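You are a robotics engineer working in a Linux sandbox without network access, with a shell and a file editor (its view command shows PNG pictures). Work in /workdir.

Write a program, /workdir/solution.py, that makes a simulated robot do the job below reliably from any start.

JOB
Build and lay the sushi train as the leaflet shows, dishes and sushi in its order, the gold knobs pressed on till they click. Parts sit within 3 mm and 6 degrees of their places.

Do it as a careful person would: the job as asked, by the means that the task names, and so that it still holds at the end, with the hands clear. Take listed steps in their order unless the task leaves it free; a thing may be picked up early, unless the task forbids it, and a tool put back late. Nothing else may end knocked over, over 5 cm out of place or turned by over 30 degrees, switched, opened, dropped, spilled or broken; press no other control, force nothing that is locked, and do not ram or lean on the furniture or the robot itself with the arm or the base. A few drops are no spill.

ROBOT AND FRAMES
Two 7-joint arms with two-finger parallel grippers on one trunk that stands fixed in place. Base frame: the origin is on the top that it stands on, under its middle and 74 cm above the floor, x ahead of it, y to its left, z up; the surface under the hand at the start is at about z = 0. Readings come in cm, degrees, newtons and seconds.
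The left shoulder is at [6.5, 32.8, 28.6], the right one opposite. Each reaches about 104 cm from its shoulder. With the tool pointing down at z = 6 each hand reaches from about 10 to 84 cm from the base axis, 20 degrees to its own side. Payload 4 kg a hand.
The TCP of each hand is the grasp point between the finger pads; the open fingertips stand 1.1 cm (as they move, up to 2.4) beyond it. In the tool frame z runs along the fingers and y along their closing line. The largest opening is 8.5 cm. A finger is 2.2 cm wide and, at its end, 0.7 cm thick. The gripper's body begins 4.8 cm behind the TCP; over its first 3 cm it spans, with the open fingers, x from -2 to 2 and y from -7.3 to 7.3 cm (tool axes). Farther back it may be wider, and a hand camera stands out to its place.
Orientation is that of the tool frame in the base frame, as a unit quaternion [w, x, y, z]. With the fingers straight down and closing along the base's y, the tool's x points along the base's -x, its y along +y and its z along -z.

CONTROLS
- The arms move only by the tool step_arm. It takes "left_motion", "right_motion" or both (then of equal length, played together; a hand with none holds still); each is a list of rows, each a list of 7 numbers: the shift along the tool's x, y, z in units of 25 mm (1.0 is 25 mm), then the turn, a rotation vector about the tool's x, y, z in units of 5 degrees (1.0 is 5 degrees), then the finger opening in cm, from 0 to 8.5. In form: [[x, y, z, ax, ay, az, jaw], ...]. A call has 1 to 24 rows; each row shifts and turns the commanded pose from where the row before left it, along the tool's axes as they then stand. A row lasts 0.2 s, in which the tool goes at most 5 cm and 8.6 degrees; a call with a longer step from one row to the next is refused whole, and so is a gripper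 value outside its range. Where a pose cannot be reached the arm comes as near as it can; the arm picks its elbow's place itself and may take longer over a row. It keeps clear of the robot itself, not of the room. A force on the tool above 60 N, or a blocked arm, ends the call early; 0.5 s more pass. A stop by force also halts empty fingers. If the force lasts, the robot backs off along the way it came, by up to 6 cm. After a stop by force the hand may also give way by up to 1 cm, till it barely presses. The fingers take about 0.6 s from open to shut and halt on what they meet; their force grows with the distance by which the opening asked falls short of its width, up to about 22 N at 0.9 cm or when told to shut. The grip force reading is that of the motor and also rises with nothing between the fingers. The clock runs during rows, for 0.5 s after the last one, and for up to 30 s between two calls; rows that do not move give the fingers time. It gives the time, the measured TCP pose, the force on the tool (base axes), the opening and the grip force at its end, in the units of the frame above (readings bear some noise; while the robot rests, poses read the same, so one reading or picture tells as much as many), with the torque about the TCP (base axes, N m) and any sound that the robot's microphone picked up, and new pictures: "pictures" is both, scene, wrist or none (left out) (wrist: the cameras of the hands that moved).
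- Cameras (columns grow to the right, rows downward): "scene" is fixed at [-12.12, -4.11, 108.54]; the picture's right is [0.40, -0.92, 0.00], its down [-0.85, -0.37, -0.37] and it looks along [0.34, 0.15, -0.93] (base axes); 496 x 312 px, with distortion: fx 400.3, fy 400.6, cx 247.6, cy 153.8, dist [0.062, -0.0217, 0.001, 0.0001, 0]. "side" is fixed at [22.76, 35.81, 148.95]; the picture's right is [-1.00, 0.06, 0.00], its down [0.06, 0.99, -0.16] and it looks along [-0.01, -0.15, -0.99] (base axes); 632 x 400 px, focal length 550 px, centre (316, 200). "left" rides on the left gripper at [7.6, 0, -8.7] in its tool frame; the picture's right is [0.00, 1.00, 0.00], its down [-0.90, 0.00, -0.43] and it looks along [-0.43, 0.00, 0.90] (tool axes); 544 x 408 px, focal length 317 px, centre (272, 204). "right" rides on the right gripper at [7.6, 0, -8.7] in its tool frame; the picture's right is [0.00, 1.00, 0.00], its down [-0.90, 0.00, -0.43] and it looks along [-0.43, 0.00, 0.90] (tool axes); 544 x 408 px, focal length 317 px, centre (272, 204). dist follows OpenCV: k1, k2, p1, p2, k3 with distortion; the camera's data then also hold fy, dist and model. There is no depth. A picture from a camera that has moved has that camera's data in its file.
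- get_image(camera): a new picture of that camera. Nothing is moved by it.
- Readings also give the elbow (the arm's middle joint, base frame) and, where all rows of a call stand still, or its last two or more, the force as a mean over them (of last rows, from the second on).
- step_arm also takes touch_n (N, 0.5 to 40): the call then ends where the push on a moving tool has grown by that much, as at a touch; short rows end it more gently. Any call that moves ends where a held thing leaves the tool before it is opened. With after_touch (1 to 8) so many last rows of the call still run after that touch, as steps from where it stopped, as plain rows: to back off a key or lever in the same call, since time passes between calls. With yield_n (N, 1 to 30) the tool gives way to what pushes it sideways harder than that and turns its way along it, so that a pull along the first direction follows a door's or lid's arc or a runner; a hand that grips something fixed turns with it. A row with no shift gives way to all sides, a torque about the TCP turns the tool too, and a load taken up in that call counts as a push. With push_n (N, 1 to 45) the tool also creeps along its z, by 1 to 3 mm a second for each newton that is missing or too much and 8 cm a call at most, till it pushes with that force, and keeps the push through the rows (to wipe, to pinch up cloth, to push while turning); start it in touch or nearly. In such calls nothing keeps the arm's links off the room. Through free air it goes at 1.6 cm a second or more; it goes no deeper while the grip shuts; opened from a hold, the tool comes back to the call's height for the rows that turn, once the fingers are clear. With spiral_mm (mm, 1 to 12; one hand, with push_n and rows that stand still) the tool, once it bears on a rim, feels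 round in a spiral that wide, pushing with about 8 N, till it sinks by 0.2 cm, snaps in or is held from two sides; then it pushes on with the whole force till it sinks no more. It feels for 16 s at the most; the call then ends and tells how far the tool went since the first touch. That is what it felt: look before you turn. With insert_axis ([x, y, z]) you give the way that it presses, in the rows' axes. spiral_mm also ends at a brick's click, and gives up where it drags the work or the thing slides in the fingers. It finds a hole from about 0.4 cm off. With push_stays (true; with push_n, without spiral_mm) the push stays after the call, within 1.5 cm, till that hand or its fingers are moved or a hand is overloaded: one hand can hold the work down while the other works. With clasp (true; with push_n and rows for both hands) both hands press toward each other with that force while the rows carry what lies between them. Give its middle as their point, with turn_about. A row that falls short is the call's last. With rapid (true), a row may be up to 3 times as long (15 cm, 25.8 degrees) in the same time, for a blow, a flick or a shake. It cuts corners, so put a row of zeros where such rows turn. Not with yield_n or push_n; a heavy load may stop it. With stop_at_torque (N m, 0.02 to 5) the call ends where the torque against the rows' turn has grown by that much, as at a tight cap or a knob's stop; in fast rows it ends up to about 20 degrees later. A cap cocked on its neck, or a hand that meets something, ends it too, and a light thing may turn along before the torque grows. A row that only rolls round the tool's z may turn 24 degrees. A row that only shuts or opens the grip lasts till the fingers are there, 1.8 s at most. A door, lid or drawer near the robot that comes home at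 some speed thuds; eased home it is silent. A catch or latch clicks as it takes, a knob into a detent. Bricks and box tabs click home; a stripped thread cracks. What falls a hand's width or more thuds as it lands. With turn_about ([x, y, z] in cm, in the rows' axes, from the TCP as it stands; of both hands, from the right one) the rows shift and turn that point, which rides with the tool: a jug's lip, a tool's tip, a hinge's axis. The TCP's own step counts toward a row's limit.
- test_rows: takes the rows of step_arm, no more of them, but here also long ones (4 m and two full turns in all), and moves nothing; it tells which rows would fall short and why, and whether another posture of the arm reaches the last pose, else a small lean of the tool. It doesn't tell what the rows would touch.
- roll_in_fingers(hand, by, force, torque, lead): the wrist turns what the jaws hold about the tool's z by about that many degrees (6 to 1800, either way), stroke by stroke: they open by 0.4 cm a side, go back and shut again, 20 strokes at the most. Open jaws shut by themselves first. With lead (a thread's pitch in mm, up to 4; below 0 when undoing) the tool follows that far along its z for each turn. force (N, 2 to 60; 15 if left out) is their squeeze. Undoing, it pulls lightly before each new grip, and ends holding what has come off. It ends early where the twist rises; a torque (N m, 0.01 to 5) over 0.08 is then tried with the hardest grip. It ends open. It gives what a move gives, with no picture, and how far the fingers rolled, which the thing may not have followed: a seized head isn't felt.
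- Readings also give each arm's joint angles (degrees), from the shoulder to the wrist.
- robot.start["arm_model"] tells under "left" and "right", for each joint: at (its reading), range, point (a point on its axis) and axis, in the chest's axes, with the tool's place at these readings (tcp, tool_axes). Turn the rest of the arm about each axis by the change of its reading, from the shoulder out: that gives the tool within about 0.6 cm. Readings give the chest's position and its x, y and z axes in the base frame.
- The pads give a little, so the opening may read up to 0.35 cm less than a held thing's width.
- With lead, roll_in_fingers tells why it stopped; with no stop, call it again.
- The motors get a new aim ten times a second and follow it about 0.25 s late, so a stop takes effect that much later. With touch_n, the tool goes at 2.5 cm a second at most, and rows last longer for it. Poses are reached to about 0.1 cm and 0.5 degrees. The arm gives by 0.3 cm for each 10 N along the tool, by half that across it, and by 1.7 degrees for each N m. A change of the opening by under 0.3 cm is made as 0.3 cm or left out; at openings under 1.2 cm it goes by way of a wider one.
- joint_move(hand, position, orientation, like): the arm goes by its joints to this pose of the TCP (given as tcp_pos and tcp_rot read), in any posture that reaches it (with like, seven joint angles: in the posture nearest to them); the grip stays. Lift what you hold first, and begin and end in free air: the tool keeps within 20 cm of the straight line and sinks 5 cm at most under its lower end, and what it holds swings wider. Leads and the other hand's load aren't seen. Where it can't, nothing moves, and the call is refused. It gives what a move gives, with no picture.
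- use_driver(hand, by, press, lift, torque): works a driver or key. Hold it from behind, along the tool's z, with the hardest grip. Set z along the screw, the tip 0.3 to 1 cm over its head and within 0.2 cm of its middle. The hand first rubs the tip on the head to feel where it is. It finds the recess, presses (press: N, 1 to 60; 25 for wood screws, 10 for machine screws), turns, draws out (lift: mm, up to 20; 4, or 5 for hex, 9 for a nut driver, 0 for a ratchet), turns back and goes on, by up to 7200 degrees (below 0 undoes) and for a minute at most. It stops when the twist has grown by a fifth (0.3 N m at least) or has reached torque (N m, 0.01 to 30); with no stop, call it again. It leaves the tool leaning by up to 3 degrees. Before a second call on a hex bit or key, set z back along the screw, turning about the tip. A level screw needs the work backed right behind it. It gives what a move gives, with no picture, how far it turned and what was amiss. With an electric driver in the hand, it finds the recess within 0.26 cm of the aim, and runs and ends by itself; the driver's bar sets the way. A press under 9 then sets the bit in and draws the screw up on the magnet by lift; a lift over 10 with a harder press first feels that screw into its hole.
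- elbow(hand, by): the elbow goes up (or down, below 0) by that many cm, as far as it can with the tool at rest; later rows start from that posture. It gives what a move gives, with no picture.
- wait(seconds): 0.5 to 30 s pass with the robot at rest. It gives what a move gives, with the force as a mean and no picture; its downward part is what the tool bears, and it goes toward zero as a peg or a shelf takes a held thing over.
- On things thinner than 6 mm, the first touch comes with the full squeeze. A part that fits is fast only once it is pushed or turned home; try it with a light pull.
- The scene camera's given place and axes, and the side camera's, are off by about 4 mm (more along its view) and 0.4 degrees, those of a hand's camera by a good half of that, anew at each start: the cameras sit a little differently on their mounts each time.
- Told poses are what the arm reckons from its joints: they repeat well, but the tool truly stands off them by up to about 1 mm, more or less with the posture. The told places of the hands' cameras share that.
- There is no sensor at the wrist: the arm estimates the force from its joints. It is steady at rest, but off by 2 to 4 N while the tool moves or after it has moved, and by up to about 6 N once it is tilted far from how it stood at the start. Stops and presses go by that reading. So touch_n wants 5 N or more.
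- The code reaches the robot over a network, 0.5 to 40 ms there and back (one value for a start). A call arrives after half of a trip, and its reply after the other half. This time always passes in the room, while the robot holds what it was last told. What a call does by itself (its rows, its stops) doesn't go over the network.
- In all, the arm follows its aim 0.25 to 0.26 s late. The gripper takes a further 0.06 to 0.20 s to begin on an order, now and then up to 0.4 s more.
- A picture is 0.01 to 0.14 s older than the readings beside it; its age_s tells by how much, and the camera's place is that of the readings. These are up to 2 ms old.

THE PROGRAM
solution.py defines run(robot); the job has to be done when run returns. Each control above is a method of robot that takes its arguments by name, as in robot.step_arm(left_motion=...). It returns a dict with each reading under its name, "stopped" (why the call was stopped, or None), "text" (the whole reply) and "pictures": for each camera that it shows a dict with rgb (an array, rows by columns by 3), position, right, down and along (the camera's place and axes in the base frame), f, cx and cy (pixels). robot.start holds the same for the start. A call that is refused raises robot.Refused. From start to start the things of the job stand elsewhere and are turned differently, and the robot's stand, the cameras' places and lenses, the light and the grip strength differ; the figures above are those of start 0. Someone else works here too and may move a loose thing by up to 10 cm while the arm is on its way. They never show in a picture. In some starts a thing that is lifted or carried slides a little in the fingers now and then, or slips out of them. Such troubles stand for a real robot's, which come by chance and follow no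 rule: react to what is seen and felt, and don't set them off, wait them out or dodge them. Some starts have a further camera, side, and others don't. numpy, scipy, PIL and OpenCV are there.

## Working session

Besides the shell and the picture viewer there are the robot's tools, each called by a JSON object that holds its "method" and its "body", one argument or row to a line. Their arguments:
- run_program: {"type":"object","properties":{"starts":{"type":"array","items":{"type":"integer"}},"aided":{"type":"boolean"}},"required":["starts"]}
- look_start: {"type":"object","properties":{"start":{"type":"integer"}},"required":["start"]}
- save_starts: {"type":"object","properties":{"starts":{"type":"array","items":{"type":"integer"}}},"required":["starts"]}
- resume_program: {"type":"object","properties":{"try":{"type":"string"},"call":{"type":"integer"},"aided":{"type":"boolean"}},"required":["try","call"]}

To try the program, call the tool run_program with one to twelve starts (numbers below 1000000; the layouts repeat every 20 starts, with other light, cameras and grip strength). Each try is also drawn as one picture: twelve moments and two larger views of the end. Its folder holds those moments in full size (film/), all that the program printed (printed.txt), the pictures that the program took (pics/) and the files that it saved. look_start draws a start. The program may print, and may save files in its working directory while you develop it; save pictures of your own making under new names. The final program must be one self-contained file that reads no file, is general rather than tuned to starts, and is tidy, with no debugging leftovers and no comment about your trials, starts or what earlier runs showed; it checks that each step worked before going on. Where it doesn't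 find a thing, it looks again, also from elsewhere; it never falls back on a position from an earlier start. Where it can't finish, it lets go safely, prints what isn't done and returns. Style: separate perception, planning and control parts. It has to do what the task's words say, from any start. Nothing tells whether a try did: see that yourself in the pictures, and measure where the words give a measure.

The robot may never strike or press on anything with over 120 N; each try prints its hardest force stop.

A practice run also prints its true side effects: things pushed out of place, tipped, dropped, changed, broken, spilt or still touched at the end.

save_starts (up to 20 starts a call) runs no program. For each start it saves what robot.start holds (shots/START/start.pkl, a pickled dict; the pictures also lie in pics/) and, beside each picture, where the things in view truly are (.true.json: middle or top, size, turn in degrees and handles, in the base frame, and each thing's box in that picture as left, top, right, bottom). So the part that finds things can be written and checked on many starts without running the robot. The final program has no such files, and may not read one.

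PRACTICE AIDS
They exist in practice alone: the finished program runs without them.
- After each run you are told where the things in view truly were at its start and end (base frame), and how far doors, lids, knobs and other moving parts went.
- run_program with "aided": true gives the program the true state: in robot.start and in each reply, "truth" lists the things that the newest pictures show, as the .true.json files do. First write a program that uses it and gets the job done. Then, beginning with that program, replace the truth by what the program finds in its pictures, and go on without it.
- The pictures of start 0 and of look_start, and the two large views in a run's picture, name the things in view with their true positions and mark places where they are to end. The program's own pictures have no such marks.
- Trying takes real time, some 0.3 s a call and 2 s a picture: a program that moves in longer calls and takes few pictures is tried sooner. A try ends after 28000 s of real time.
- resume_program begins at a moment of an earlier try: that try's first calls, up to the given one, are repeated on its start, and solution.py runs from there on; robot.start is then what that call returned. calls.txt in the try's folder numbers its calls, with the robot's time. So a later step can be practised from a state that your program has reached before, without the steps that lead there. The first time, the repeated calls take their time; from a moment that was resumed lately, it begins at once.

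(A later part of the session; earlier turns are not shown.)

```bash
cd /workdir && wc -l src/*.py && cat src/80_job.py
```

```text
    25 src/00_head.py
   147 src/10_geometry.py
   139 src/20_robot_model.py
    36 src/30_site_model.py
   177 src/35_part_model.py
   259 src/40_views.py
   121 src/45_paints.py
   279 src/50_finding.py
    71 src/52_contours.py
   144 src/55_eyes.py
   423 src/60_planning.py
    97 src/70_control.py
   431 src/75_skills.py
    98 src/80_job.py
  2447 total
# ======================================================================================
# The job
# ======================================================================================

Step = namedtuple('Step', 'part place travel slack')
Step.__doc__ = """place: the part's final pose in the base's frame; travel: how far it slides in to get there;
slack: how far off it may be seen to sit."""

MENU = (('red', 'egg'), ('blue', 'carrot'), ('white', 'roll'), ('green', 'beetroot'), ('black', 'cucumber'))
POST_TOP, DISH_FLOOR = DECK_TOP + POST.height, 7.0
ATTEMPTS, ROUNDS = 20, 3


def leaflet_steps():
    """The leaflet's steps in their order; its dishes and sushi run from left to right."""
    def step(name, kind, spot, foot, mouth, slack=1.0):
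        return Step(Part(name, kind), shift(*spot, foot + kind.height / 2) @ turn('z', 90), mouth - foot, slack)

    posts = (('left', (0, POST_Y)), ('right', (0, -POST_Y)))
    steps = [step('soy flask', FLASK, (0, 0), DECK_TOP, DECK_TOP + 0.4)]
    steps += [step(f'{side} post', POST, spot, DECK_TOP, SOCKET_TOP) for side, spot in posts]
    steps += [step(f'{side} sleeve', SLEEVE, spot, SOCKET_TOP, POST_TOP) for side, spot in posts]
    steps += [step('sign', SIGN, (0, 0), SOCKET_TOP + SLEEVE.height, POST_TOP)]
    steps += [step(f'{side} knob', KNOB, spot, POST_TOP - 1.2, POST_TOP) for side, spot in posts]
    for (paint, _), seat in zip(MENU, SEATS):
        steps.append(step(f'{paint} dish', dish_kind(paint), seat, BELT_TOP, SEAT_TOP, 0.27))
    for (_, sushi), seat in zip(MENU, SEATS):
        kind = ROLL if sushi == 'roll' else nigiri_kind(sushi)
        steps.append(step(f'{sushi} sushi', kind, seat, DISH_FLOOR, DISH_FLOOR, 0.21))
    return steps


def advance(worker, step):
    """Do the next thing that brings a part nearer to its place."""
    part = step.part
    if not part.inspected:
        worker.inspect(part)
    elif tilt_of(part.pose) > 1:
        worker.set_upright(part)
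    else:
        try:
            worker.fit(step)
        except NoWay:
            if worker.grasp:
                raise
            worker.set_upright(part)
            return
        if part.kind is KNOB:
            worker.press_home(part)
        worker.check_place(step)


def carry_out(worker, step):
    """Work at a step until it is seen to be done, or the attempts are used up."""
    part, near, dead_ends = step.part, None, 0
    for _ in range(ATTEMPTS):
        if part.done:
            return
        try:
            worker.put_aside()
            if worker.eyes.missing():
                worker.search(near)
            if part.pose is None:
                raise Setback(f'the {part.name} is not found')
            near = origin(part.pose)
            advance(worker, step)
        except Setback as setback:
            print(f'{part.name}: {setback}')
            if part.pose is None:
                near = origin(worker.arms.tool(worker.last_hand))
            elif isinstance(setback, NoWay):
                part.inspected, dead_ends = False, dead_ends + 1
                if dead_ends % 3 == 0:
                    worker.eyes.rule_out(part, part.pose)
    if not part.done:
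        raise Setback(f'the {part.name} could not be put in its place')


def run(robot):
    scene, steps = Scene(), leaflet_steps()
    scene.parts = [step.part for step in steps]
    worker = Worker(robot, scene)
    try:
        worker.get_to_know_site()
        for _ in range(ROUNDS):
            for step in steps:
                carry_out(worker, step)
            worker.review(steps)
            if all(part.done for part in scene.parts):
                break
    except Exception as trouble:
        print(f'giving up: {trouble!r}')
    if scene.board is not None:
        worker.withdraw()
    undone = [part.name for part in scene.parts if not part.done]
    for doubt in worker.doubts:
        print(doubt)
    print('not done: ' + ', '.join(undone) if undone else 'the sushi train is built and laid')
```

```bash
cd /workdir && cat src/75_skills.py
```

```text
# ======================================================================================
# Control: looking, picking and placing
# ======================================================================================

SURVEYS = (((10, 33), (-12, 33), (-13, 4), (13, 9)),
           ((0, 43), (-18, 19), (0, 0), (15, 22)),
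           ((-20, 40), (-22, 3), (-2, 18), (16, 42)))
TRIAL_OFFSETS = np.array([(0, 0), (1, 0), (-1, 0), (0, 0.9), (0, -0.9), (2, 0), (-2, 0), (1, 0.9), (-1, -0.9),
                          (1, -0.9), (-1, 0.9), (3, 0), (-3, 0), (0, 1.8), (0, -1.8), (4.3, 0), (-4.3, 0)]) * 0.14


class Worker:
    """The skills of the two hands. Each leaves the hands in free air, also when it fails."""

    def __init__(self, robot, scene):
        self.scene, self.arms = scene, Arms(robot)
        self.eyes = Eyes(self.arms, scene)
        self.planner = Planner(scene, self.arms, self.parked_joints)
        self.router = Planner(scene, self.arms, self.arms.joints)
        self.parkings, self.last_hand, self.surveys, self.doubts = {}, HANDS[0], cycle(SURVEYS), []
        self.grasp = self.gripped = None

    # ---- getting about

    def parked_joints(self, hand):
        return self.parkings[hand].joints if hand in self.parkings else None

    def move(self, stance):
        """Swing along a clear route, with whatever the hand holds."""
        arms, grasp, spheres = self.arms, self.grasp, hand_spheres(self.arms.width(stance.hand))
        if grasp and grasp.hand == stance.hand:
            for node in self.router.route(stance, np.vstack([spheres, load_spheres(grasp.part.kind, grasp.hold)])):
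                for stage in in_stages(arms.joints(stance.hand), node):
                    try:
                        arms.swing(stage)
                    finally:
                        self.check_hold()
        else:
            for node in self.router.route(stance, spheres):
                arms.swing(node)

    def park(self, hand):
        self.parkings[hand] = self.planner.parking(hand)
        if distance(self.arms.tool(hand), self.parkings[hand].tool) > 1:
            self.move(self.parkings[hand])

    def go(self, stance):
        """Get the other hand out of the way, then move."""
        self.park(other(stance.hand))
        self.last_hand = stance.hand
        self.move(stance)

    def rise(self, hand, height=HOVER, **options):
        self.arms.glide(hand, raised(self.arms.tool(hand), height), 1.5, **options)

    def come_down(self, hand):
        """Lower a hand to working height; a high one draws back first, as its wrist may reach over a shelf."""
        x, _, z = origin(self.arms.tool(hand))
        if z > 30 and x > 26:
            self.arms.glide(hand, shift(26 - x) @ self.arms.tool(hand), touch_n=12)
        self.rise(hand, min(24 - z, 0), touch_n=12, pictures='scene')

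    # ---- looking

    def shoot(self, hand):
        self.arms.pause(hand, pictures='wrist')
        return self.eyes.shot(hand)

    def look(self, stance):
        self.go(stance)
        return self.eyes.note(self.shoot(stance.hand))

    def survey(self, hands):
        """Shots from well above each hand's half of the board, from other places than the last time."""
        targets = next(self.surveys)
        for hand in hands:
            for x, y in targets:
                target = apply(self.scene.board, [x, SIDE[hand] * y, BOARD_TOP])
                for _ in range(2):
                    try:
                        self.go(self.planner.viewpoint(target, 29, (hand,), 8, (160, 180, 200)))
                    except Setback:
                        continue
                    yield self.shoot(hand)
                    break

    def get_to_know_site(self):
        """Find the board, then look the whole work place over with both hands."""
        arms, eyes = self.arms, self.eyes
        shots = [eyes.shot(hand) for hand in HANDS]
        found = eyes.overview()
        for hand in HANDS:
            self.come_down(hand)
        for _ in range(3):
            if found or eyes.overview():
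                break
            for hand in HANDS:
                arms.glide(hand, shift(0, 6 * SIDE[hand]) @ arms.tool(hand), pictures='scene', touch_n=10)
        else:
            raise Setback('the green board is not seen')
        for _ in SURVEYS:
            shots += self.survey(HANDS[::-1])
            try:
                return eyes.learn_site(shots)
            except Setback as setback:
                print(f'looking again, as {setback}')
        raise Setback('the work place is not recognised')

    def search(self, near=None):
        """Look for the parts whose place is unknown: first round a point, then all over."""
        eyes = self.eyes
        eyes.find(CLEAR)
        if near is not None and eyes.missing():
            self.arms.set_jaw(self.last_hand, OPEN)
            self.look(self.planner.viewpoint(np.r_[near[:2], BOARD_TOP], 27, best_slant=5))
            eyes.reconsider(CLEAR)
        for _ in SURVEYS:
            if eyes.missing():
                for shot in self.survey((self.last_hand, other(self.last_hand))):
                    eyes.note(shot)
                    eyes.find(CLEAR)
                    if not eyes.missing():
                        return
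                eyes.reconsider(FOUND)
                eyes.find(FAINT)

    def inspect(self, part):
        """Look closely at a part from two sides, to tell how it lies."""
        centre, reach = origin(part.pose), 17 + 4 * (part.radius > 3)
        first = self.planner.viewpoint(centre, reach, best_slant=25, part=part)
        sights = [self.look(first)]
        if part.pose is not None:
            seen_from = centre - origin(sights[0].view.camera)
            second = self.planner.viewpoint(centre, reach, (first.hand,), 35, apart=[seen_from], part=part)
            sights.append(self.look(second))
        if part.pose is None:
            raise Setback(f'the {part.name} is not where it was seen')
        self.eyes.inspect(part, sights)

    # ---- picking

    def pick(self, grasp, lift=HOVER):
        """Take a part, after a last look from right above it."""
        arms, part, hand = self.arms, grasp.part, grasp.hand
        arms.set_jaw(hand, grasp.opening)
        sight = self.look(grasp.hover)
        planned = raised(grasp.hover.tool, -HOVER) @ grasp.hold
        sights = self.eyes.sights[-3:] if tilt_of(planned) > 1 else [sight]
        pose = None if part.pose is None else self.eyes.track(part, planned, sights)
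        if pose is None:
            part.pose, self.eyes.sights = None, [sight]
            raise Setback(f'the {part.name} is not where it was seen')
        if distance(pose, planned) > 0.7:
            part.pose, part.inspected = pose, False
            raise Setback(f'the {part.name} is a little off from where it was seen')
        tool = pose @ inverse(grasp.hold)
        self.eyes.forget()
        arms.glide(hand, raised(tool, min(HOVER - 0.5, 3.5)), 1.5)
        self.close_on(grasp, tool, raised(tool, HOVER))
        self.rise(hand, lift)
        self.check_hold()

    def close_on(self, grasp, tool, retreat):
        """Bring the open fingers round a part and close them; if that fails, go back."""
        arms, part, hand = self.arms, grasp.part, grasp.hand
        part.inspected = False
        blocked = arms.glide(hand, tool, 0.4, touch_n=7) and distance(arms.tool(hand), tool) > 0.2
        if not blocked:
            if part.kind.squeeze:
                arms.set_jaw(hand, grasp.width - part.kind.squeeze)
            else:
                arms.close_softly(hand, grasp.width)
            self.gripped = self.shoot(hand)
            if arms.holds(hand, grasp.width) and arms.width(hand) < grasp.width - 0.3:
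                self.eyes.rule_out(part, part.pose)
            elif arms.holds(hand, grasp.width):
                miss = inverse(arms.tool(hand)) @ tool
                hold = shift(miss[0, 3], 0, miss[2, 3]) @ turn('y', rotation_between(np.eye(4), miss)[1]) @ grasp.hold
                self.grasp, part.pose = grasp._replace(hold=hold), None
                return
            arms.set_jaw(hand, grasp.opening)
        arms.glide(hand, retreat, 1.5)
        arms.bar(grasp.hover)
        raise Setback(f'the fingers {"were blocked at" if blocked else "missed"} the {part.name}')

    def check_hold(self):
        grasp = self.grasp
        if not self.arms.holds(grasp.hand, grasp.width):
            self.grasp = None
            self.eyes.forget()
            raise Setback(f'the {grasp.part.name} has slipped out of the fingers')

    # ---- placing

    def carry(self, placements, rise):
        """Take the held part to a stance above the best placement that the arm gets to."""
        for _ in range(4):
            stance = self.planner.delivery(self.grasp, placements, rise)
            try:
                self.go(stance)
                return stance
            except Barred as barred:
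                print(f'trying another posture, as {barred}')
        raise Setback('the arm does not get to the place')

    def release(self, pose, lift=HOVER):
        """Let go of the held part, which should then be at a pose, and lift the hand clear."""
        grasp, self.grasp = self.grasp, None
        self.arms.set_jaw(grasp.hand, max(grasp.width + RELEASE, 1.5))
        grasp.part.pose = levelled(grasp.part.kind, pose)
        self.eyes.forget()
        self.rise(grasp.hand, lift)

    def set_down(self, placements):
        """Put the held part down on the board."""
        grasp, arms = self.grasp, self.arms
        tool = raised(self.carry(placements, HOVER).tool, -HOVER)
        if not arms.glide(grasp.hand, raised(tool, 1.2), 0.8, touch_n=8):
            arms.lower(grasp.hand, raised(tool, -0.1 if grasp.part.is_food else -0.5))
        pose = tool @ grasp.hold
        if tilt_of(pose) < 45:
            pose = shift(*pose[:2, 3], BOARD_TOP + grasp.part.kind.height / 2) @ turn('z', heading_of(pose[:3, 0]))
        self.release(pose)

    def hand_over(self):
        """Pass the sign from the hand that holds it by its edges to the other, which takes it by its faces."""
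        arms, given = self.arms, self.grasp
        part, giver, taker, width = given.part, given.hand, other(given.hand), SIGN.grips[0].width
        offer, hold = self.planner.handover(given)
        self.go(offer)
        pose = arms.tool(giver) @ given.hold
        arms.set_jaw(taker, width + 2.5)
        hover = self.router.stance(taker, (pose @ inverse(hold) @ shift(z=-HOVER))[None])
        try:
            part.pose = pose
            self.move(hover)
            part.pose = None
            seen = Judge(part, [self.eyes.note(self.shoot(taker))], self.scene, origin(pose)).polished(pose)
            self.check_hold()
            if seen.quality > FOUND:
                pose = seen.pose
            self.close_on(Grasp(part, taker, hold, width, width + 2.5, hover), pose @ inverse(hold), hover.tool)
            arms.set_jaw(giver, given.width + 1.6)
            arms.glide(giver, arms.tool(giver) @ shift(z=-HOVER), 1.5)
            part.pose = pose
            self.park(giver)
        finally:
            part.pose = None
        self.check_hold()

    def draw_out(self, part):
        """Press lightly on a part with the shut fingers and draw it into the open."""
        arms, (stance, way) = self.arms, self.planner.dragging(part)
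        hand, top = stance.hand, raised(stance.tool, -HOVER)
        arms.set_jaw(hand, 0)
        self.go(stance)
        arms.glide(hand, raised(top, 1.2), 1.0, touch_n=8)
        arms.lower(hand, raised(top, -0.5))
        arms.glide(hand, shift(*way) @ arms.tool(hand), 0.3, push_n=6)
        self.rise(hand)
        arms.set_jaw(hand, OPEN)
        part.pose, part.inspected, part.dragged = shift(*way) @ part.pose, False, True
        self.eyes.forget()

    def set_upright(self, part):
        """Stand a part up on a free spot of the board, or at least bring it a step nearer to that."""
        near, placements = origin(part.pose), None
        try:
            if part.kind is SIGN and tilt_of(part.pose) > 45:
                grasp = self.planner.grasp(part, end_grips(SIGN), spares=SPARES[:1 + part.dragged])
            else:
                grasp, placements = self.planner.righting(part)
        except NoWay:
            return self.draw_out(part)
        self.pick(grasp)
        if placements is None:
            self.hand_over()
        self.set_down(placements or self.planner.restings(part, near))

    def feel_in(self, stance, seat, travel):
        """Lower the held part into the mouth of its place; where it meets the rim, try a little beside."""
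        arms, hand = self.arms, stance.hand
        bite, ways = min(travel + 0.3, 1.2), turn('z', heading_of(seat[:3, 1]) - 90)[:3, :2]
        for offset in TRIAL_OFFSETS[:None if travel > 1 else 7]:
            aim = shift(*ways @ offset) @ seat
            arms.glide(hand, raised(aim, travel + 0.45), 0.6, touch_n=8)
            depth = bite - arms.lower(hand, raised(aim, travel - bite))
            self.check_hold()
            if depth > min(travel / 2, 0.75):
                return aim
            self.rise(hand, 0.4)
        arms.glide(hand, raised(seat, travel + 2))
        arms.bar(stance)
        raise Setback(f'the {self.grasp.part.name} does not go into its place')

    def aim(self, stance):
        """Look at the held part and at the base below it; tells by what the base differs from the plan.

        A part that has slid in the fingers is to be gripped anew, except for a post, which would not stand alone.
        """
        grasp, planned = self.grasp, self.scene.base
        part, shot = grasp.part, self.shoot(stance.hand)
        self.check_hold()
        slide = part.kind is not POST and part.regrips < 3 and self.eyes.slide_of(grasp, self.gripped, shot)
        if slide:
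            part.regrips += 1
            if slide > 0.6:
                self.grasp = grasp._replace(hold=inverse(shot.tool) @ raised(shot.tool @ grasp.hold, -slide))
                self.rise(stance.hand, slide)
            raise Setback(f'the {part.name} has slid in the fingers')
        self.eyes.fit_base(self.eyes.note(shot, placed(shot.tool @ grasp.hold, part.kind.solids)))
        return self.scene.base @ inverse(planned)

    def fit(self, step):
        """Pick a part up and put it into its place on the base."""
        arms, scene, part = self.arms, self.scene, step.part
        rise = max(step.travel, 0.5) + 2.5
        beside = distance(part.pose, scene.base @ step.place) < step.travel + 1
        grasp = self.planner.grasp(part, part.kind.grips, fittings(part.kind, scene.base @ step.place), rise)
        self.pick(grasp, max(HOVER, rise * beside))
        stance = self.carry(fittings(part.kind, scene.base @ step.place), rise)
        hand, seat = stance.hand, self.aim(stance) @ raised(stance.tool, -rise)
        arms.sounds = ''
        if step.travel:
            seat = self.feel_in(stance, seat, step.travel)
        if arms.height(hand) > seat[2, 3] + 1.2:
            arms.glide(hand, raised(seat, 0.9), 0.6, touch_n=8)
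        if part.kind is KNOB:
            arms.lower(hand, raised(seat, -0.5), force=14)
        elif part.is_food or step.travel > 1:
            arms.lower(hand, raised(seat, 0.0 if part.is_food else -0.3))
        self.check_hold()
        self.release(scene.base @ step.place, max(HOVER, rise - part.kind.height / 2))

    def press_home(self, knob):
        """Press a knob down on its post with the shut fingers, ever more firmly, until it has clicked."""
        arms, hand = self.arms, self.last_hand
        top = apply(knob.pose, [0, 0, KNOB.height / 2 + fingertip(0)])
        tool = shift(*top) @ turn('z', heading_of(arms.tool(hand)[:3, 1]) - 90) @ DOWN
        for force in (30, 36, 40):
            if 'snap' not in arms.sounds:
                arms.set_jaw(hand, 0)
                arms.glide(hand, raised(tool, 1.2), 1.0, touch_n=8)
                arms.lower(hand, raised(tool, -force / 14), 0.18, force)
                arms.glide(hand, raised(tool, 3.0))
        if 'snap' not in arms.sounds:
            self.doubts.append(f'the {knob.name} was pressed, but did not click')

    # ---- checking

    def sits(self, step, sight, leeway=0.0):
        """Whether a sight shows a part in its place; if it shows the part beside that, its pose is corrected."""
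        part, goal = step.part, self.scene.base @ step.place
        pose = self.eyes.seen_at(part, goal, sight)
        part.inspected = pose is not None
        if pose is None:
            return False
        twist = abs(wrap(heading_of(pose[:3, 0]) - heading_of(goal[:3, 0]))) * part.is_food
        fits = distance(pose, goal) < step.slack + leeway and twist < 4 + 20 * leeway
        part.pose = goal if fits else pose
        return fits

    def look_at_base(self, spot, reach, **options):
        sight = self.look(self.planner.viewpoint(apply(self.scene.base, spot), reach, **options))
        self.eyes.fit_base(sight)
        return sight

    def check_place(self, step):
        """See whether a part that was just let go sits in its place."""
        step.part.done = True
        sight = self.eyes.note(self.shoot(self.last_hand))
        self.eyes.fit_base(sight)
        if not self.sits(step, sight):
            self.check_closely(step)

    def check_closely(self, step):
        """Look at a part's place from another side; if the part is not seen to stand there, find out how it lies."""
        part, goal = step.part, self.scene.base @ step.place
        seen_from = origin(goal) - origin(self.eyes.sights[-1].view.camera)
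        sight = self.look_at_base(origin(step.place), 16 + part.radius, apart=[seen_from], part=part)
        part.done = self.sits(step, sight)
        if part.done or part.inspected:
            return
        try:
            self.inspect(part)
            part.done = distance(part.pose, goal) < step.slack + 0.15 and tilt_of(part.pose) < 8
        except Setback:
            self.search(origin(goal))
            if part.pose is None:
                part.done = True
                self.doubts.append(f'the {part.name} was put in its place, but is not seen there')
        if part.done:
            part.pose = goal

    def review(self, steps):
        """Look the work over from in front, and closely at whatever leaves a doubt; the posts are hidden by now."""
        sights = []
        for y in (7, -7):
            sights.append((self.look_at_base([-2, y, 8], 23, best_slant=25), self.scene.base))
        for step in (step for step in steps if step.part.kind is not POST):
            sights.sort(key=lambda pair: distance(pair[0].view.camera, step.part.pose))
            for sight, self.scene.base in sights:
                if self.sits(step, sight, 0.12):
                    break
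            else:
                self.check_closely(step)

    def put_aside(self):
        """Set down whatever is held, the way it is held."""
        if self.grasp:
            self.check_hold()
            grasp, tool = self.grasp, self.arms.tool(self.grasp.hand)
            try:
                self.set_down(self.planner.restings(grasp.part, origin(tool)))
            except NoWay:
                self.set_down(self.planner.restings(grasp.part, origin(tool), (DOWN @ grasp.hold)[2, :3]))

    def withdraw(self):
        """Let go safely and take both hands clear."""
        for action in (self.put_aside, self.put_straight_down, lambda: self.park(self.last_hand),
                       lambda: self.park(other(self.last_hand))):
            try:
                action()
            except Setback as setback:
                print(f'while withdrawing: {setback}')

    def put_straight_down(self):
        if self.grasp:
            hand, tool = self.grasp.hand, self.arms.tool(self.grasp.hand)
            self.arms.lower(hand, moved_to(tool, [*tool[:2, 3], 2.5]), 0.5)
            self.release(self.arms.tool(hand) @ self.grasp.hold)
```

```bash
cd /workdir && cat src/55_eyes.py src/70_control.py src/45_paints.py
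```

```text
# ======================================================================================
# Perception: keeping the scene up to date
# ======================================================================================

Shot = namedtuple('Shot', 'hand picture tool solids')
Shot.__doc__ = """A picture of a hand's camera, with the tool's pose and the pieces of the robot that it may show."""

GONE = -0.45


class Eyes:
    """Turns pictures into knowledge of the scene. It keeps the sights taken since anything last moved."""

    def __init__(self, arms, scene):
        self.arms, self.scene = arms, scene
        self.mounts, self.gains, self.sights = {}, {}, []

    def overview(self):
        """Find the board roughly with whichever of the fixed cameras shows it."""
        solids = TRUNK + MOUNTS + [solid for hand in HANDS for solid in arm_solids(hand, self.arms.joints(hand))]
        for name in ('scene', 'side'):
            picture = self.arms.reply['pictures'].get(name)
            board = None if picture is None else find_board(View(picture, told_camera(picture), solids))
            if board is not None:
                self.scene.board = self.scene.base = board
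                self.scene.leaflet = board @ shift(BOARD_HALF[0] + 1.5)
                return True
        return False

    def shot(self, hand):
        picture = self.arms.reply['pictures'][hand]
        tool = moved_to(told_camera(picture) @ inverse(CAMERA_MOUNT), origin(self.arms.tool(hand)))
        solids = (placed(tool, finger_solids(self.arms.width(hand))) + TRUNK + MOUNTS
                  + arm_solids(hand, self.arms.joints(hand))[:1]
                  + arm_solids(other(hand), self.arms.joints(other(hand))))
        return Shot(hand, picture, tool, solids)

    def view(self, shot):
        return View(shot.picture, shot.tool @ self.mounts[shot.hand], shot.solids)

    def learn_site(self, shots):
        """Calibrate both cameras and find board, leaflet, base and parts, from shots taken with open jaws."""
        scene = self.scene
        for hand in HANDS:
            pictures = [shot.picture for shot in shots if shot.hand == hand]
            self.mounts[hand] = calibrate_camera(pictures, self.arms.width(hand))
        views = [self.view(shot) for shot in shots]
        scene.board = scene.base = fit_board(views, scene.board)
        scene.leaflet = find_leaflet(views, scene.board)
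        bases = [base for base in (fit_base(view, scene.base) for view in views) if base is not None]
        if not bases:
            raise Setback('the belt base is not seen')
        scene.base = min(bases, key=lambda base: distance(base, np.mean(bases, 0)))
        for hand in HANDS:
            self.gains[hand] = white_balance([v for v, shot in zip(views, shots) if shot.hand == hand], scene.board)
        self.sights = [Sight(view, self.gains[shot.hand], scene) for view, shot in zip(views, shots)]
        self.find(FOUND)

    def note(self, shot, held=()):
        """Take in a new shot; loose parts that it does not show where they were are looked for afresh.

        held: the solids of a part in the hand.
        """
        view = self.view(shot._replace(solids=shot.solids + list(held)))
        sight = Sight(view, self.gains[shot.hand], self.scene)
        self.sights = self.sights[-12:] + [sight]
        for part in self.scene.others():
            if not part.done and view.shows(origin(part.pose)) and self.is_gone(part, sight):
                self.rule_out(part, part.pose)
        return sight

    def is_gone(self, part, sight):
        judge = Judge(part, [sight], self.scene, origin(part.pose))
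        match = judge.match(part.pose)
        return match.area > 300 and match.quality < GONE and judge.tracked(part.pose).quality < GONE

    def forget(self):
        """Drop the sights, as something has been moved."""
        self.sights = []

    def missing(self):
        return [part for part in self.scene.parts if part.pose is None]

    def find(self, least):
        find_parts(self.missing(), self.sights, self.scene, least)

    def reconsider(self, least):
        """Find the missing parts along with the loose ones in sight, which may have been mistaken or knocked."""
        earlier = {part: part.pose for part in self.scene.others()
                   if not part.done and any(sight.view.shows(origin(part.pose)) for sight in self.sights)}
        for part in earlier:
            part.pose = None
        self.find(least)
        for part, pose in earlier.items():
            if part.pose is None and all(distance(pose, found.pose) > 1.2 for found in self.scene.others()):
                part.pose = pose

    def rule_out(self, part, pose):
        """Note that a part is not at a place where it was thought to be."""
        part.ruled_out.append(pose)
        part.pose, self.sights = None, self.sights[-1:]

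    def inspect(self, part, sights):
        """Work out how a part lies, from close sights of it; it may turn out to be another part, or nothing."""
        match = inspect_part(part, sights, self.scene)
        believed, part.pose = part.pose, None
        rival = max(rivals_of(match, sights, self.scene), key=strength, default=None)
        if rival and strength(rival) > 1.15 * strength(match):
            accept(rival, False)
        elif match.quality > np.clip(part.quality / 2, FAINT, 0.3) and match.claim > 0:
            return accept(match, True)
        self.rule_out(part, believed)
        raise Setback(f'the {part.name} is not where it was seen')

    def track(self, part, pose, sights):
        """The exact pose of a part that lies about as given, or None if it is not there."""
        if tilt_of(pose) < 1 and self.scene.level(origin(pose)) > BOARD_TOP:
            return self.seen_at(part, pose, sights[-1])
        match = Judge(part, sights, self.scene, origin(pose)).tracked(pose)
        return match.pose if match.quality > FOUND / 2 else None

    def fit_base(self, sight):
        """Bring the base's pose into line with what a hand sees from where it is."""
        solids = [solid for part in self.scene.others() for solid in part.solids()]
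        base = fit_base(sight.view, self.scene.base, solids)
        if base is not None:
            self.scene.base = base

    def slide_of(self, grasp, gripped, shot):
        """How far a part has slid down in the fingers since the shot taken when it was gripped."""
        before, after, part, pose = self.view(gripped), self.view(shot), grasp.part, shot.tool @ grasp.hold
        depths = cv2.erode(before.depths(placed(gripped.tool @ grasp.hold, part.kind.solids)), np.ones((5, 5)))
        in_front = after.depths(self.scene.things()) < after.depth_of(origin(pose))
        mask = (depths < 99) & ~before.hidden() & ~grown(in_front, 3)
        pixels = np.argwhere(mask)[:, ::-1] + 0.5
        points = origin(before.camera) + before.rays(pixels) * depths[mask][:, None]
        held = apply(pose, part.hull)[:, 2].max() - apply(shot.tool, fingertip(grasp.width) * EZ)[2]
        return sinking(before, after, apply(shot.tool @ inverse(gripped.tool), points), pixels, max(held, 0) + 0.4)

    def seen_at(self, part, pose, sight):
        """The exact pose of a part that stands about as given, by its contour; None if the sight does not show it."""
        tracing = trace(part, pose, sight.view, self.scene)
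        quality = Judge(part, [sight], self.scene, origin(pose)).match(tracing.pose).quality
        return tracing.pose if tracing.fit + 0.25 * quality > 0.19 else None
# ======================================================================================
# Control: moving the arms and the grippers
# ======================================================================================

class Arms:
    """Commands to the robot, and its latest readings."""

    def __init__(self, robot):
        self.robot, self.reply = robot, dict(robot.start)
        self.jaw = {hand: OPEN for hand in HANDS}
        self.barred, self.trail = ({hand: [] for hand in HANDS} for _ in range(2))
        self.sounds = ''

    def call(self, control, **arguments):
        try:
            reply = getattr(self.robot, control)(**arguments)
        except self.robot.Refused as refusal:
            raise Setback(f'{control} was refused: {refusal}')
        self.reply.update(reply)
        self.sounds += ' ' + str(reply.get('heard') or '')
        return reply['stopped']

    def tool(self, hand):
        w, x, y, z = self.reply[hand + '_tcp_rot']
        return shift(*self.reply[hand + '_tcp_pos']) @ spin(Rotation.from_quat([x, y, z, w]).as_rotvec(degrees=True))

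    def joints(self, hand):
        return np.array(self.reply[hand + '_joint angles'], float)

    def width(self, hand):
        return self.reply[hand + '_grip_width']

    def height(self, hand):
        return self.reply[hand + '_tcp_pos'][2]

    def holds(self, hand, width):
        """Whether the fingers press on something of about this width; a faint force is read more than once."""
        for _ in range(3):
            if self.reply[hand + '_gripper_force'] > 0.55:
                return 0.6 * width < self.width(hand) < width + 0.4
            self.pause(hand)
        return False

    def play(self, hand, rows, **options):
        """Send rows of a shift and a turn in the tool's axes; tells why they were stopped, if they were."""
        rows = [[*map(float, np.r_[row[:3] / 2.5, row[3:] / 5]), float(self.jaw[hand])] for row in np.array(rows)]
        return self.call('step_arm', **{hand + '_motion': rows}, **options)

    def rows_to(self, hand, goal, step):
        start = self.tool(hand)
        way, twist = origin(goal) - origin(start), rotation_between(start, goal)
        count = int(np.clip(np.ceil(max(np.linalg.norm(way) / step, np.linalg.norm(twist) / 7)), 1, 23))
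        return [np.r_[way @ (start @ spin(twist * k / count))[:3, :3], twist] / count for k in range(count)]

    def glide(self, hand, goal, step=2.5, **options):
        """Move the tool along a straight line."""
        return self.play(hand, self.rows_to(hand, goal, step) + [np.zeros(6)], **options)

    def pause(self, hand, rows=1, **options):
        return self.play(hand, np.zeros((rows, 6)), **options)

    def lower(self, hand, goal, step=0.15, force=5.0, **options):
        """Move towards a pose until the hand feels a touch; tells how far above the pose it stopped."""
        self.glide(hand, goal, step, touch_n=force, **options)
        return self.height(hand) - goal[2, 3]

    def swing(self, stance):
        """Move by the joints into a stance."""
        x, y, z, w = Rotation.from_matrix(stance.tool[:3, :3]).as_quat().tolist()
        try:
            stopped = self.call('joint_move', hand=stance.hand, position=origin(stance.tool).tolist(),
                                orientation=[w, x, y, z], like=stance.joints.tolist())
        except Setback as refusal:
            stopped = refusal
        if stopped:
            self.bar(stance)
            raise Barred(f'the {stance.hand} arm did not get there: {stopped}')
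        self.trail[stance.hand].append(stance)

    def bar(self, stance):
        """Note a posture that has not worked, so that it is not planned again."""
        self.barred[stance.hand].append(stance.joints)

    def set_jaw(self, hand, opening, **options):
        self.jaw[hand] = float(np.clip(opening, 0, OPEN))
        self.pause(hand, 2, **options)

    def close_softly(self, hand, width):
        """Bring the jaws just clear of something soft, then close them by the smallest step that they make."""
        aim = clear = width + 0.17
        for _ in range(6):
            self.set_jaw(hand, aim + 0.5)
            self.set_jaw(hand, aim)
            if abs(self.width(hand) - clear) < 0.055:
                self.set_jaw(hand, self.width(hand) - 0.24)
                return
            aim += 0.7 * (clear - self.width(hand))
# ======================================================================================
# Perception: colours
# ======================================================================================

# Each paint is a mix of Gaussians over tones (see tones_of) in shade, light and gloss: in hundredths, the
# mean and the lower triangle of the covariance's Cholesky factor, with the board balanced to BOARD_COLOUR.
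PAINTS = {
    'beetroot': ((-150, 102, 38, 47, -32, 22, -14, 16, 6), (-117, 116, 57, 16, -8, 15, -5, 11, 3),
                 (-76, 64, 24, 24, -17, 11, -9, 6, 3)),
    'black': ((-253, 5, -14, 47, -1, 14, -2, 3, 11), (-183, 18, -26, 43, -1, 8, 1, -15, 11),
              (-123, 6, -4, 54, -3, 3, 1, 0, 3)),
    'blue': ((-192, -41, 32, 45, 2, 23, -3, -13, 14), (-114, -29, 29, 56, 13, 10, -11, -6, 5),
             (-91, -47, 37, 27, 9, 10, -4, -3, 3)),
    'board': ((-183, -23, -29, 43, -1, 5, 5, -2, 5), (-95, -21, -19, 17, 0, 2, 1, 0, 2),
              (-95, -21, -19, 17, 0, 2, 1, 0, 2)),
    'cap': ((-90, 13, -29, 43, -5, 5, 10, -4, 5), (-29, 2, -14, 21, -3, 8, 2, -1, 3),
            (-10, 4, -10, 16, -1, 4, 1, -3, 3)),
    'card': ((-189, 35, -79, 33, -1, 7, 2, -6, 12), (-114, 24, -59, 34, -2, 4, 6, -5, 7),
             (-85, 22, -54, 26, -2, 3, 5, -3, 6)),
    'carrot': ((-138, 83, -135, 37, -11, 7, 7, -13, 23), (-82, 64, -102, 16, -3, 7, 15, -6, 16),
               (-64, 50, -58, 25, -8, 12, 9, -10, 11)),
    'cucumber': ((-175, -56, -132, 33, 8, 9, 13, 12, 13), (-127, -54, -123, 19, 2, 4, 5, 9, 8),
                 (-90, -38, -76, 21, 5, 6, 12, 11, 6)),
    'egg': ((-122, 24, -115, 55, -8, 5, 23, -6, 23), (-73, 19, -119, 27, -2, 3, 12, -3, 10),
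            (-41, 12, -76, 17, -2, 5, 11, -5, 15)),
    'fixture': ((-143, 26, -54, 58, -7, 7, 15, -13, 11), (-57, 19, -40, 18, -1, 3, 1, -1, 3),
                (-24, 6, -11, 27, -2, 4, 3, -3, 6)),
    'gold': ((-168, 18, -121, 28, 3, 11, 11, -24, 22), (-143, 35, -151, 22, 0, 5, 7, -5, 9),
             (-94, 24, -98, 51, -10, 6, 30, -13, 15)),
    'green': ((-197, -51, -85, 46, 11, 14, 8, 10, 15), (-114, -43, -74, 28, 0, 5, 4, 3, 5),
              (-72, -30, -47, 33, 11, 7, 18, 11, 4)),
    'ink': ((-296, 38, -34, 24, 8, 15, -12, -5, 11), (-238, 41, -65, 28, -2, 8, -2, -3, 15),
            (-205, 31, -62, 31, -4, 7, 8, -15, 12)),
    'nori': ((-312, -11, -18, 18, -1, 7, -2, 4, 6), (-284, -8, -34, 24, 0, 17, -4, -1, 10),
             (-233, -8, -46, 33, 4, 19, 6, -8, 13)),
    'red': ((-226, 148, -32, 36, 5, 32, -10, 2, 10), (-165, 132, -34, 36, -17, 39, 6, 9, 15),
            (-113, 110, -20, 42, -35, 17, 9, -4, 5)),
    'rice': ((-124, 10, -30, 28, 1, 9, 3, -4, 7), (-106, 6, -23, 40, 0, 5, 6, -1, 5),
             (-26, 5, -12, 23, -1, 3, 2, -1, 3)),
    'soy': ((-257, 17, -39, 41, 7, 16, -12, -4, 10), (-197, 5, -34, 43, 1, 21, 4, -3, 5),
            (-142, 28, -48, 53, -9, 6, 14, -5, 11)),
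    'table': ((-125, 27, -54, 48, -5, 4, 9, -3, 5), (-64, 20, -41, 24, -2, 3, 3, -2, 3),
              (-42, 16, -37, 17, -2, 4, 2, -2, 3)),
    'white': ((-102, 7, -22, 28, 1, 6, 4, -1, 5), (-29, 5, -13, 22, -1, 5, 2, -1, 3),
              (-12, 4, -9, 15, -1, 3, 2, -2, 3)),
    'wood': ((-131, 31, -81, 22, 0, 4, 6, -3, 6), (-95, 25, -62, 28, -2, 5, 7, -7, 5),
             (-55, 21, -50, 20, -1, 4, 3, -3, 4)),
}
BOARD_COLOUR = np.array([0.36, 0.45, 0.37])
TONE_AXES = (np.arange(-3.5, 0.45, 0.1), np.arange(-1.2, 2.6, 0.02), np.arange(-2.2, 1.0, 0.02))
SURE = 3.0


@lru_cache(maxsize=None)
def paint_table(paints):
    """The log density of any of these paints, in sixteenths, for each cell of the grid of tones."""
    if ' ' in paints:
        return np.max([paint_table(paint) for paint in paints.split()], axis=0)
    density = 0.004
    for row in np.float32(PAINTS[paints]) / 100:
        light, red, blue = (np.float32(axis) - mean for axis, mean in zip(np.ix_(*TONE_AXES), row))
        light = light / row[3]
        red = (red - row[4] * light) / row[5]
        blue = (blue - row[6] * light - row[7] * red) / row[8]
        density = density + (1 + (light ** 2 + red ** 2 + blue ** 2) / 12) ** -7.5 / (45 * row[3] * row[5] * row[8])
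    return np.rint(16 * np.log(density)).astype(np.int8).ravel()


def likeness(paints, cells):
    return paint_table(paints)[cells] / np.float32(16)


def white_balance(views, board):
    """Gains that bring the lit board, in views of one camera, to its known colour."""
    seen = [view.image[view.silhouettes([box(raised(board, BOARD_TOP), *(BOARD_HALF - 1), 0.01)])
                       & ~view.hidden(placed(board, BASE_SOLIDS[:1]))][::7] for view in views]
    seen = np.concatenate(seen)
    if len(seen) < 500:
        raise Setback('too little of the board is seen to judge colours')
    tones = tones_of(seen)
    return BOARD_COLOUR / np.percentile(seen[np.abs(tones[:, 1] - np.median(tones[:, 1])) < 0.12], 70, axis=0)


class Sight:
    """A view read in terms of paints, with what the empty work place would show in it."""

    def __init__(self, view, gains, scene):
        self.view = view
        tones = np.moveaxis(tones_of(view.image * np.float32(gains)), -1, 0)
        steps = [np.rint((tone - axis[0]) / (axis[1] - axis[0])).astype(int) for tone, axis in zip(tones, TONE_AXES)]
        self.cells = np.int32(np.ravel_multi_index(steps, [len(axis) for axis in TONE_AXES], 'clip'))
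        board, fixtures = view.depths(placed(scene.board, [BOARD])), view.depths(scene.fixtures())
        room, robot = view.depths(scene.room()), view.depths(view.robot_solids)
        room[room > view.depths([TABLE]) + 1.5] = np.inf
        self.depths = np.min([board, fixtures, room + 1.5, robot], axis=0)
        board, fixtures = np.isfinite(board), np.isfinite(fixtures) | view.silhouettes(placed(scene.board, [LABEL]))
        pale = (likeness('white', self.cells) > likeness('table', self.cells) - 1) & np.isinf(np.minimum(room, robot))
        glare = cv2.blur(np.float32(pale & ~board), (int(9 * view.focal / max(view.camera[2, 3], 12)),) * 2) > 0.3
        self.background = likeness(' '.join(PAINTS), self.cells) - 4.5
        for zone, paints, margin, rarity in (
                (~board, 'table', 2, 0), (board, 'board', 2, 0), (fixtures, 'fixture wood white ink', 2, 0),
                (np.isfinite(room), 'white card ink', 4, 0), (np.isfinite(robot), 'black white ink', 2, 0),
                (grown(glare, 30) & ~board, 'white', 2, 0),
                (view.silhouettes(placed(scene.base, BASE_SOLIDS[:1])), 'nori', 45, 0.7)):
            self.explain(self.background, self.cells, grown(zone, margin), paints, rarity)

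    @staticmethod
    def explain(background, cells, zone, paints, rarity=0.0):
        background[zone] = np.maximum(background[zone], likeness(paints, cells[zone]) - rarity)

    def evidence(self, paints, others=(), window=WHOLE):
        """Maps of how much each pixel speaks for each paint, and the depth of what may hide a part."""
        cells, background, depths = self.cells[window], self.background[window].copy(), self.depths[window]
        for part in others:
            if self.view.window(apply(part.pose, part.hull), window):
                covered = self.view.depths(part.solids(), window)
                self.explain(background, cells, grown(np.isfinite(covered), 2), part.paints)
                if part.kind is SIGN:
                    self.explain(background, cells, grown(np.isfinite(covered), 30), 'nori', 0.7)
                depths = np.minimum(depths, covered)
        return [np.clip(likeness(paint, cells) - background, -SURE, SURE) for paint in paints], depths
```

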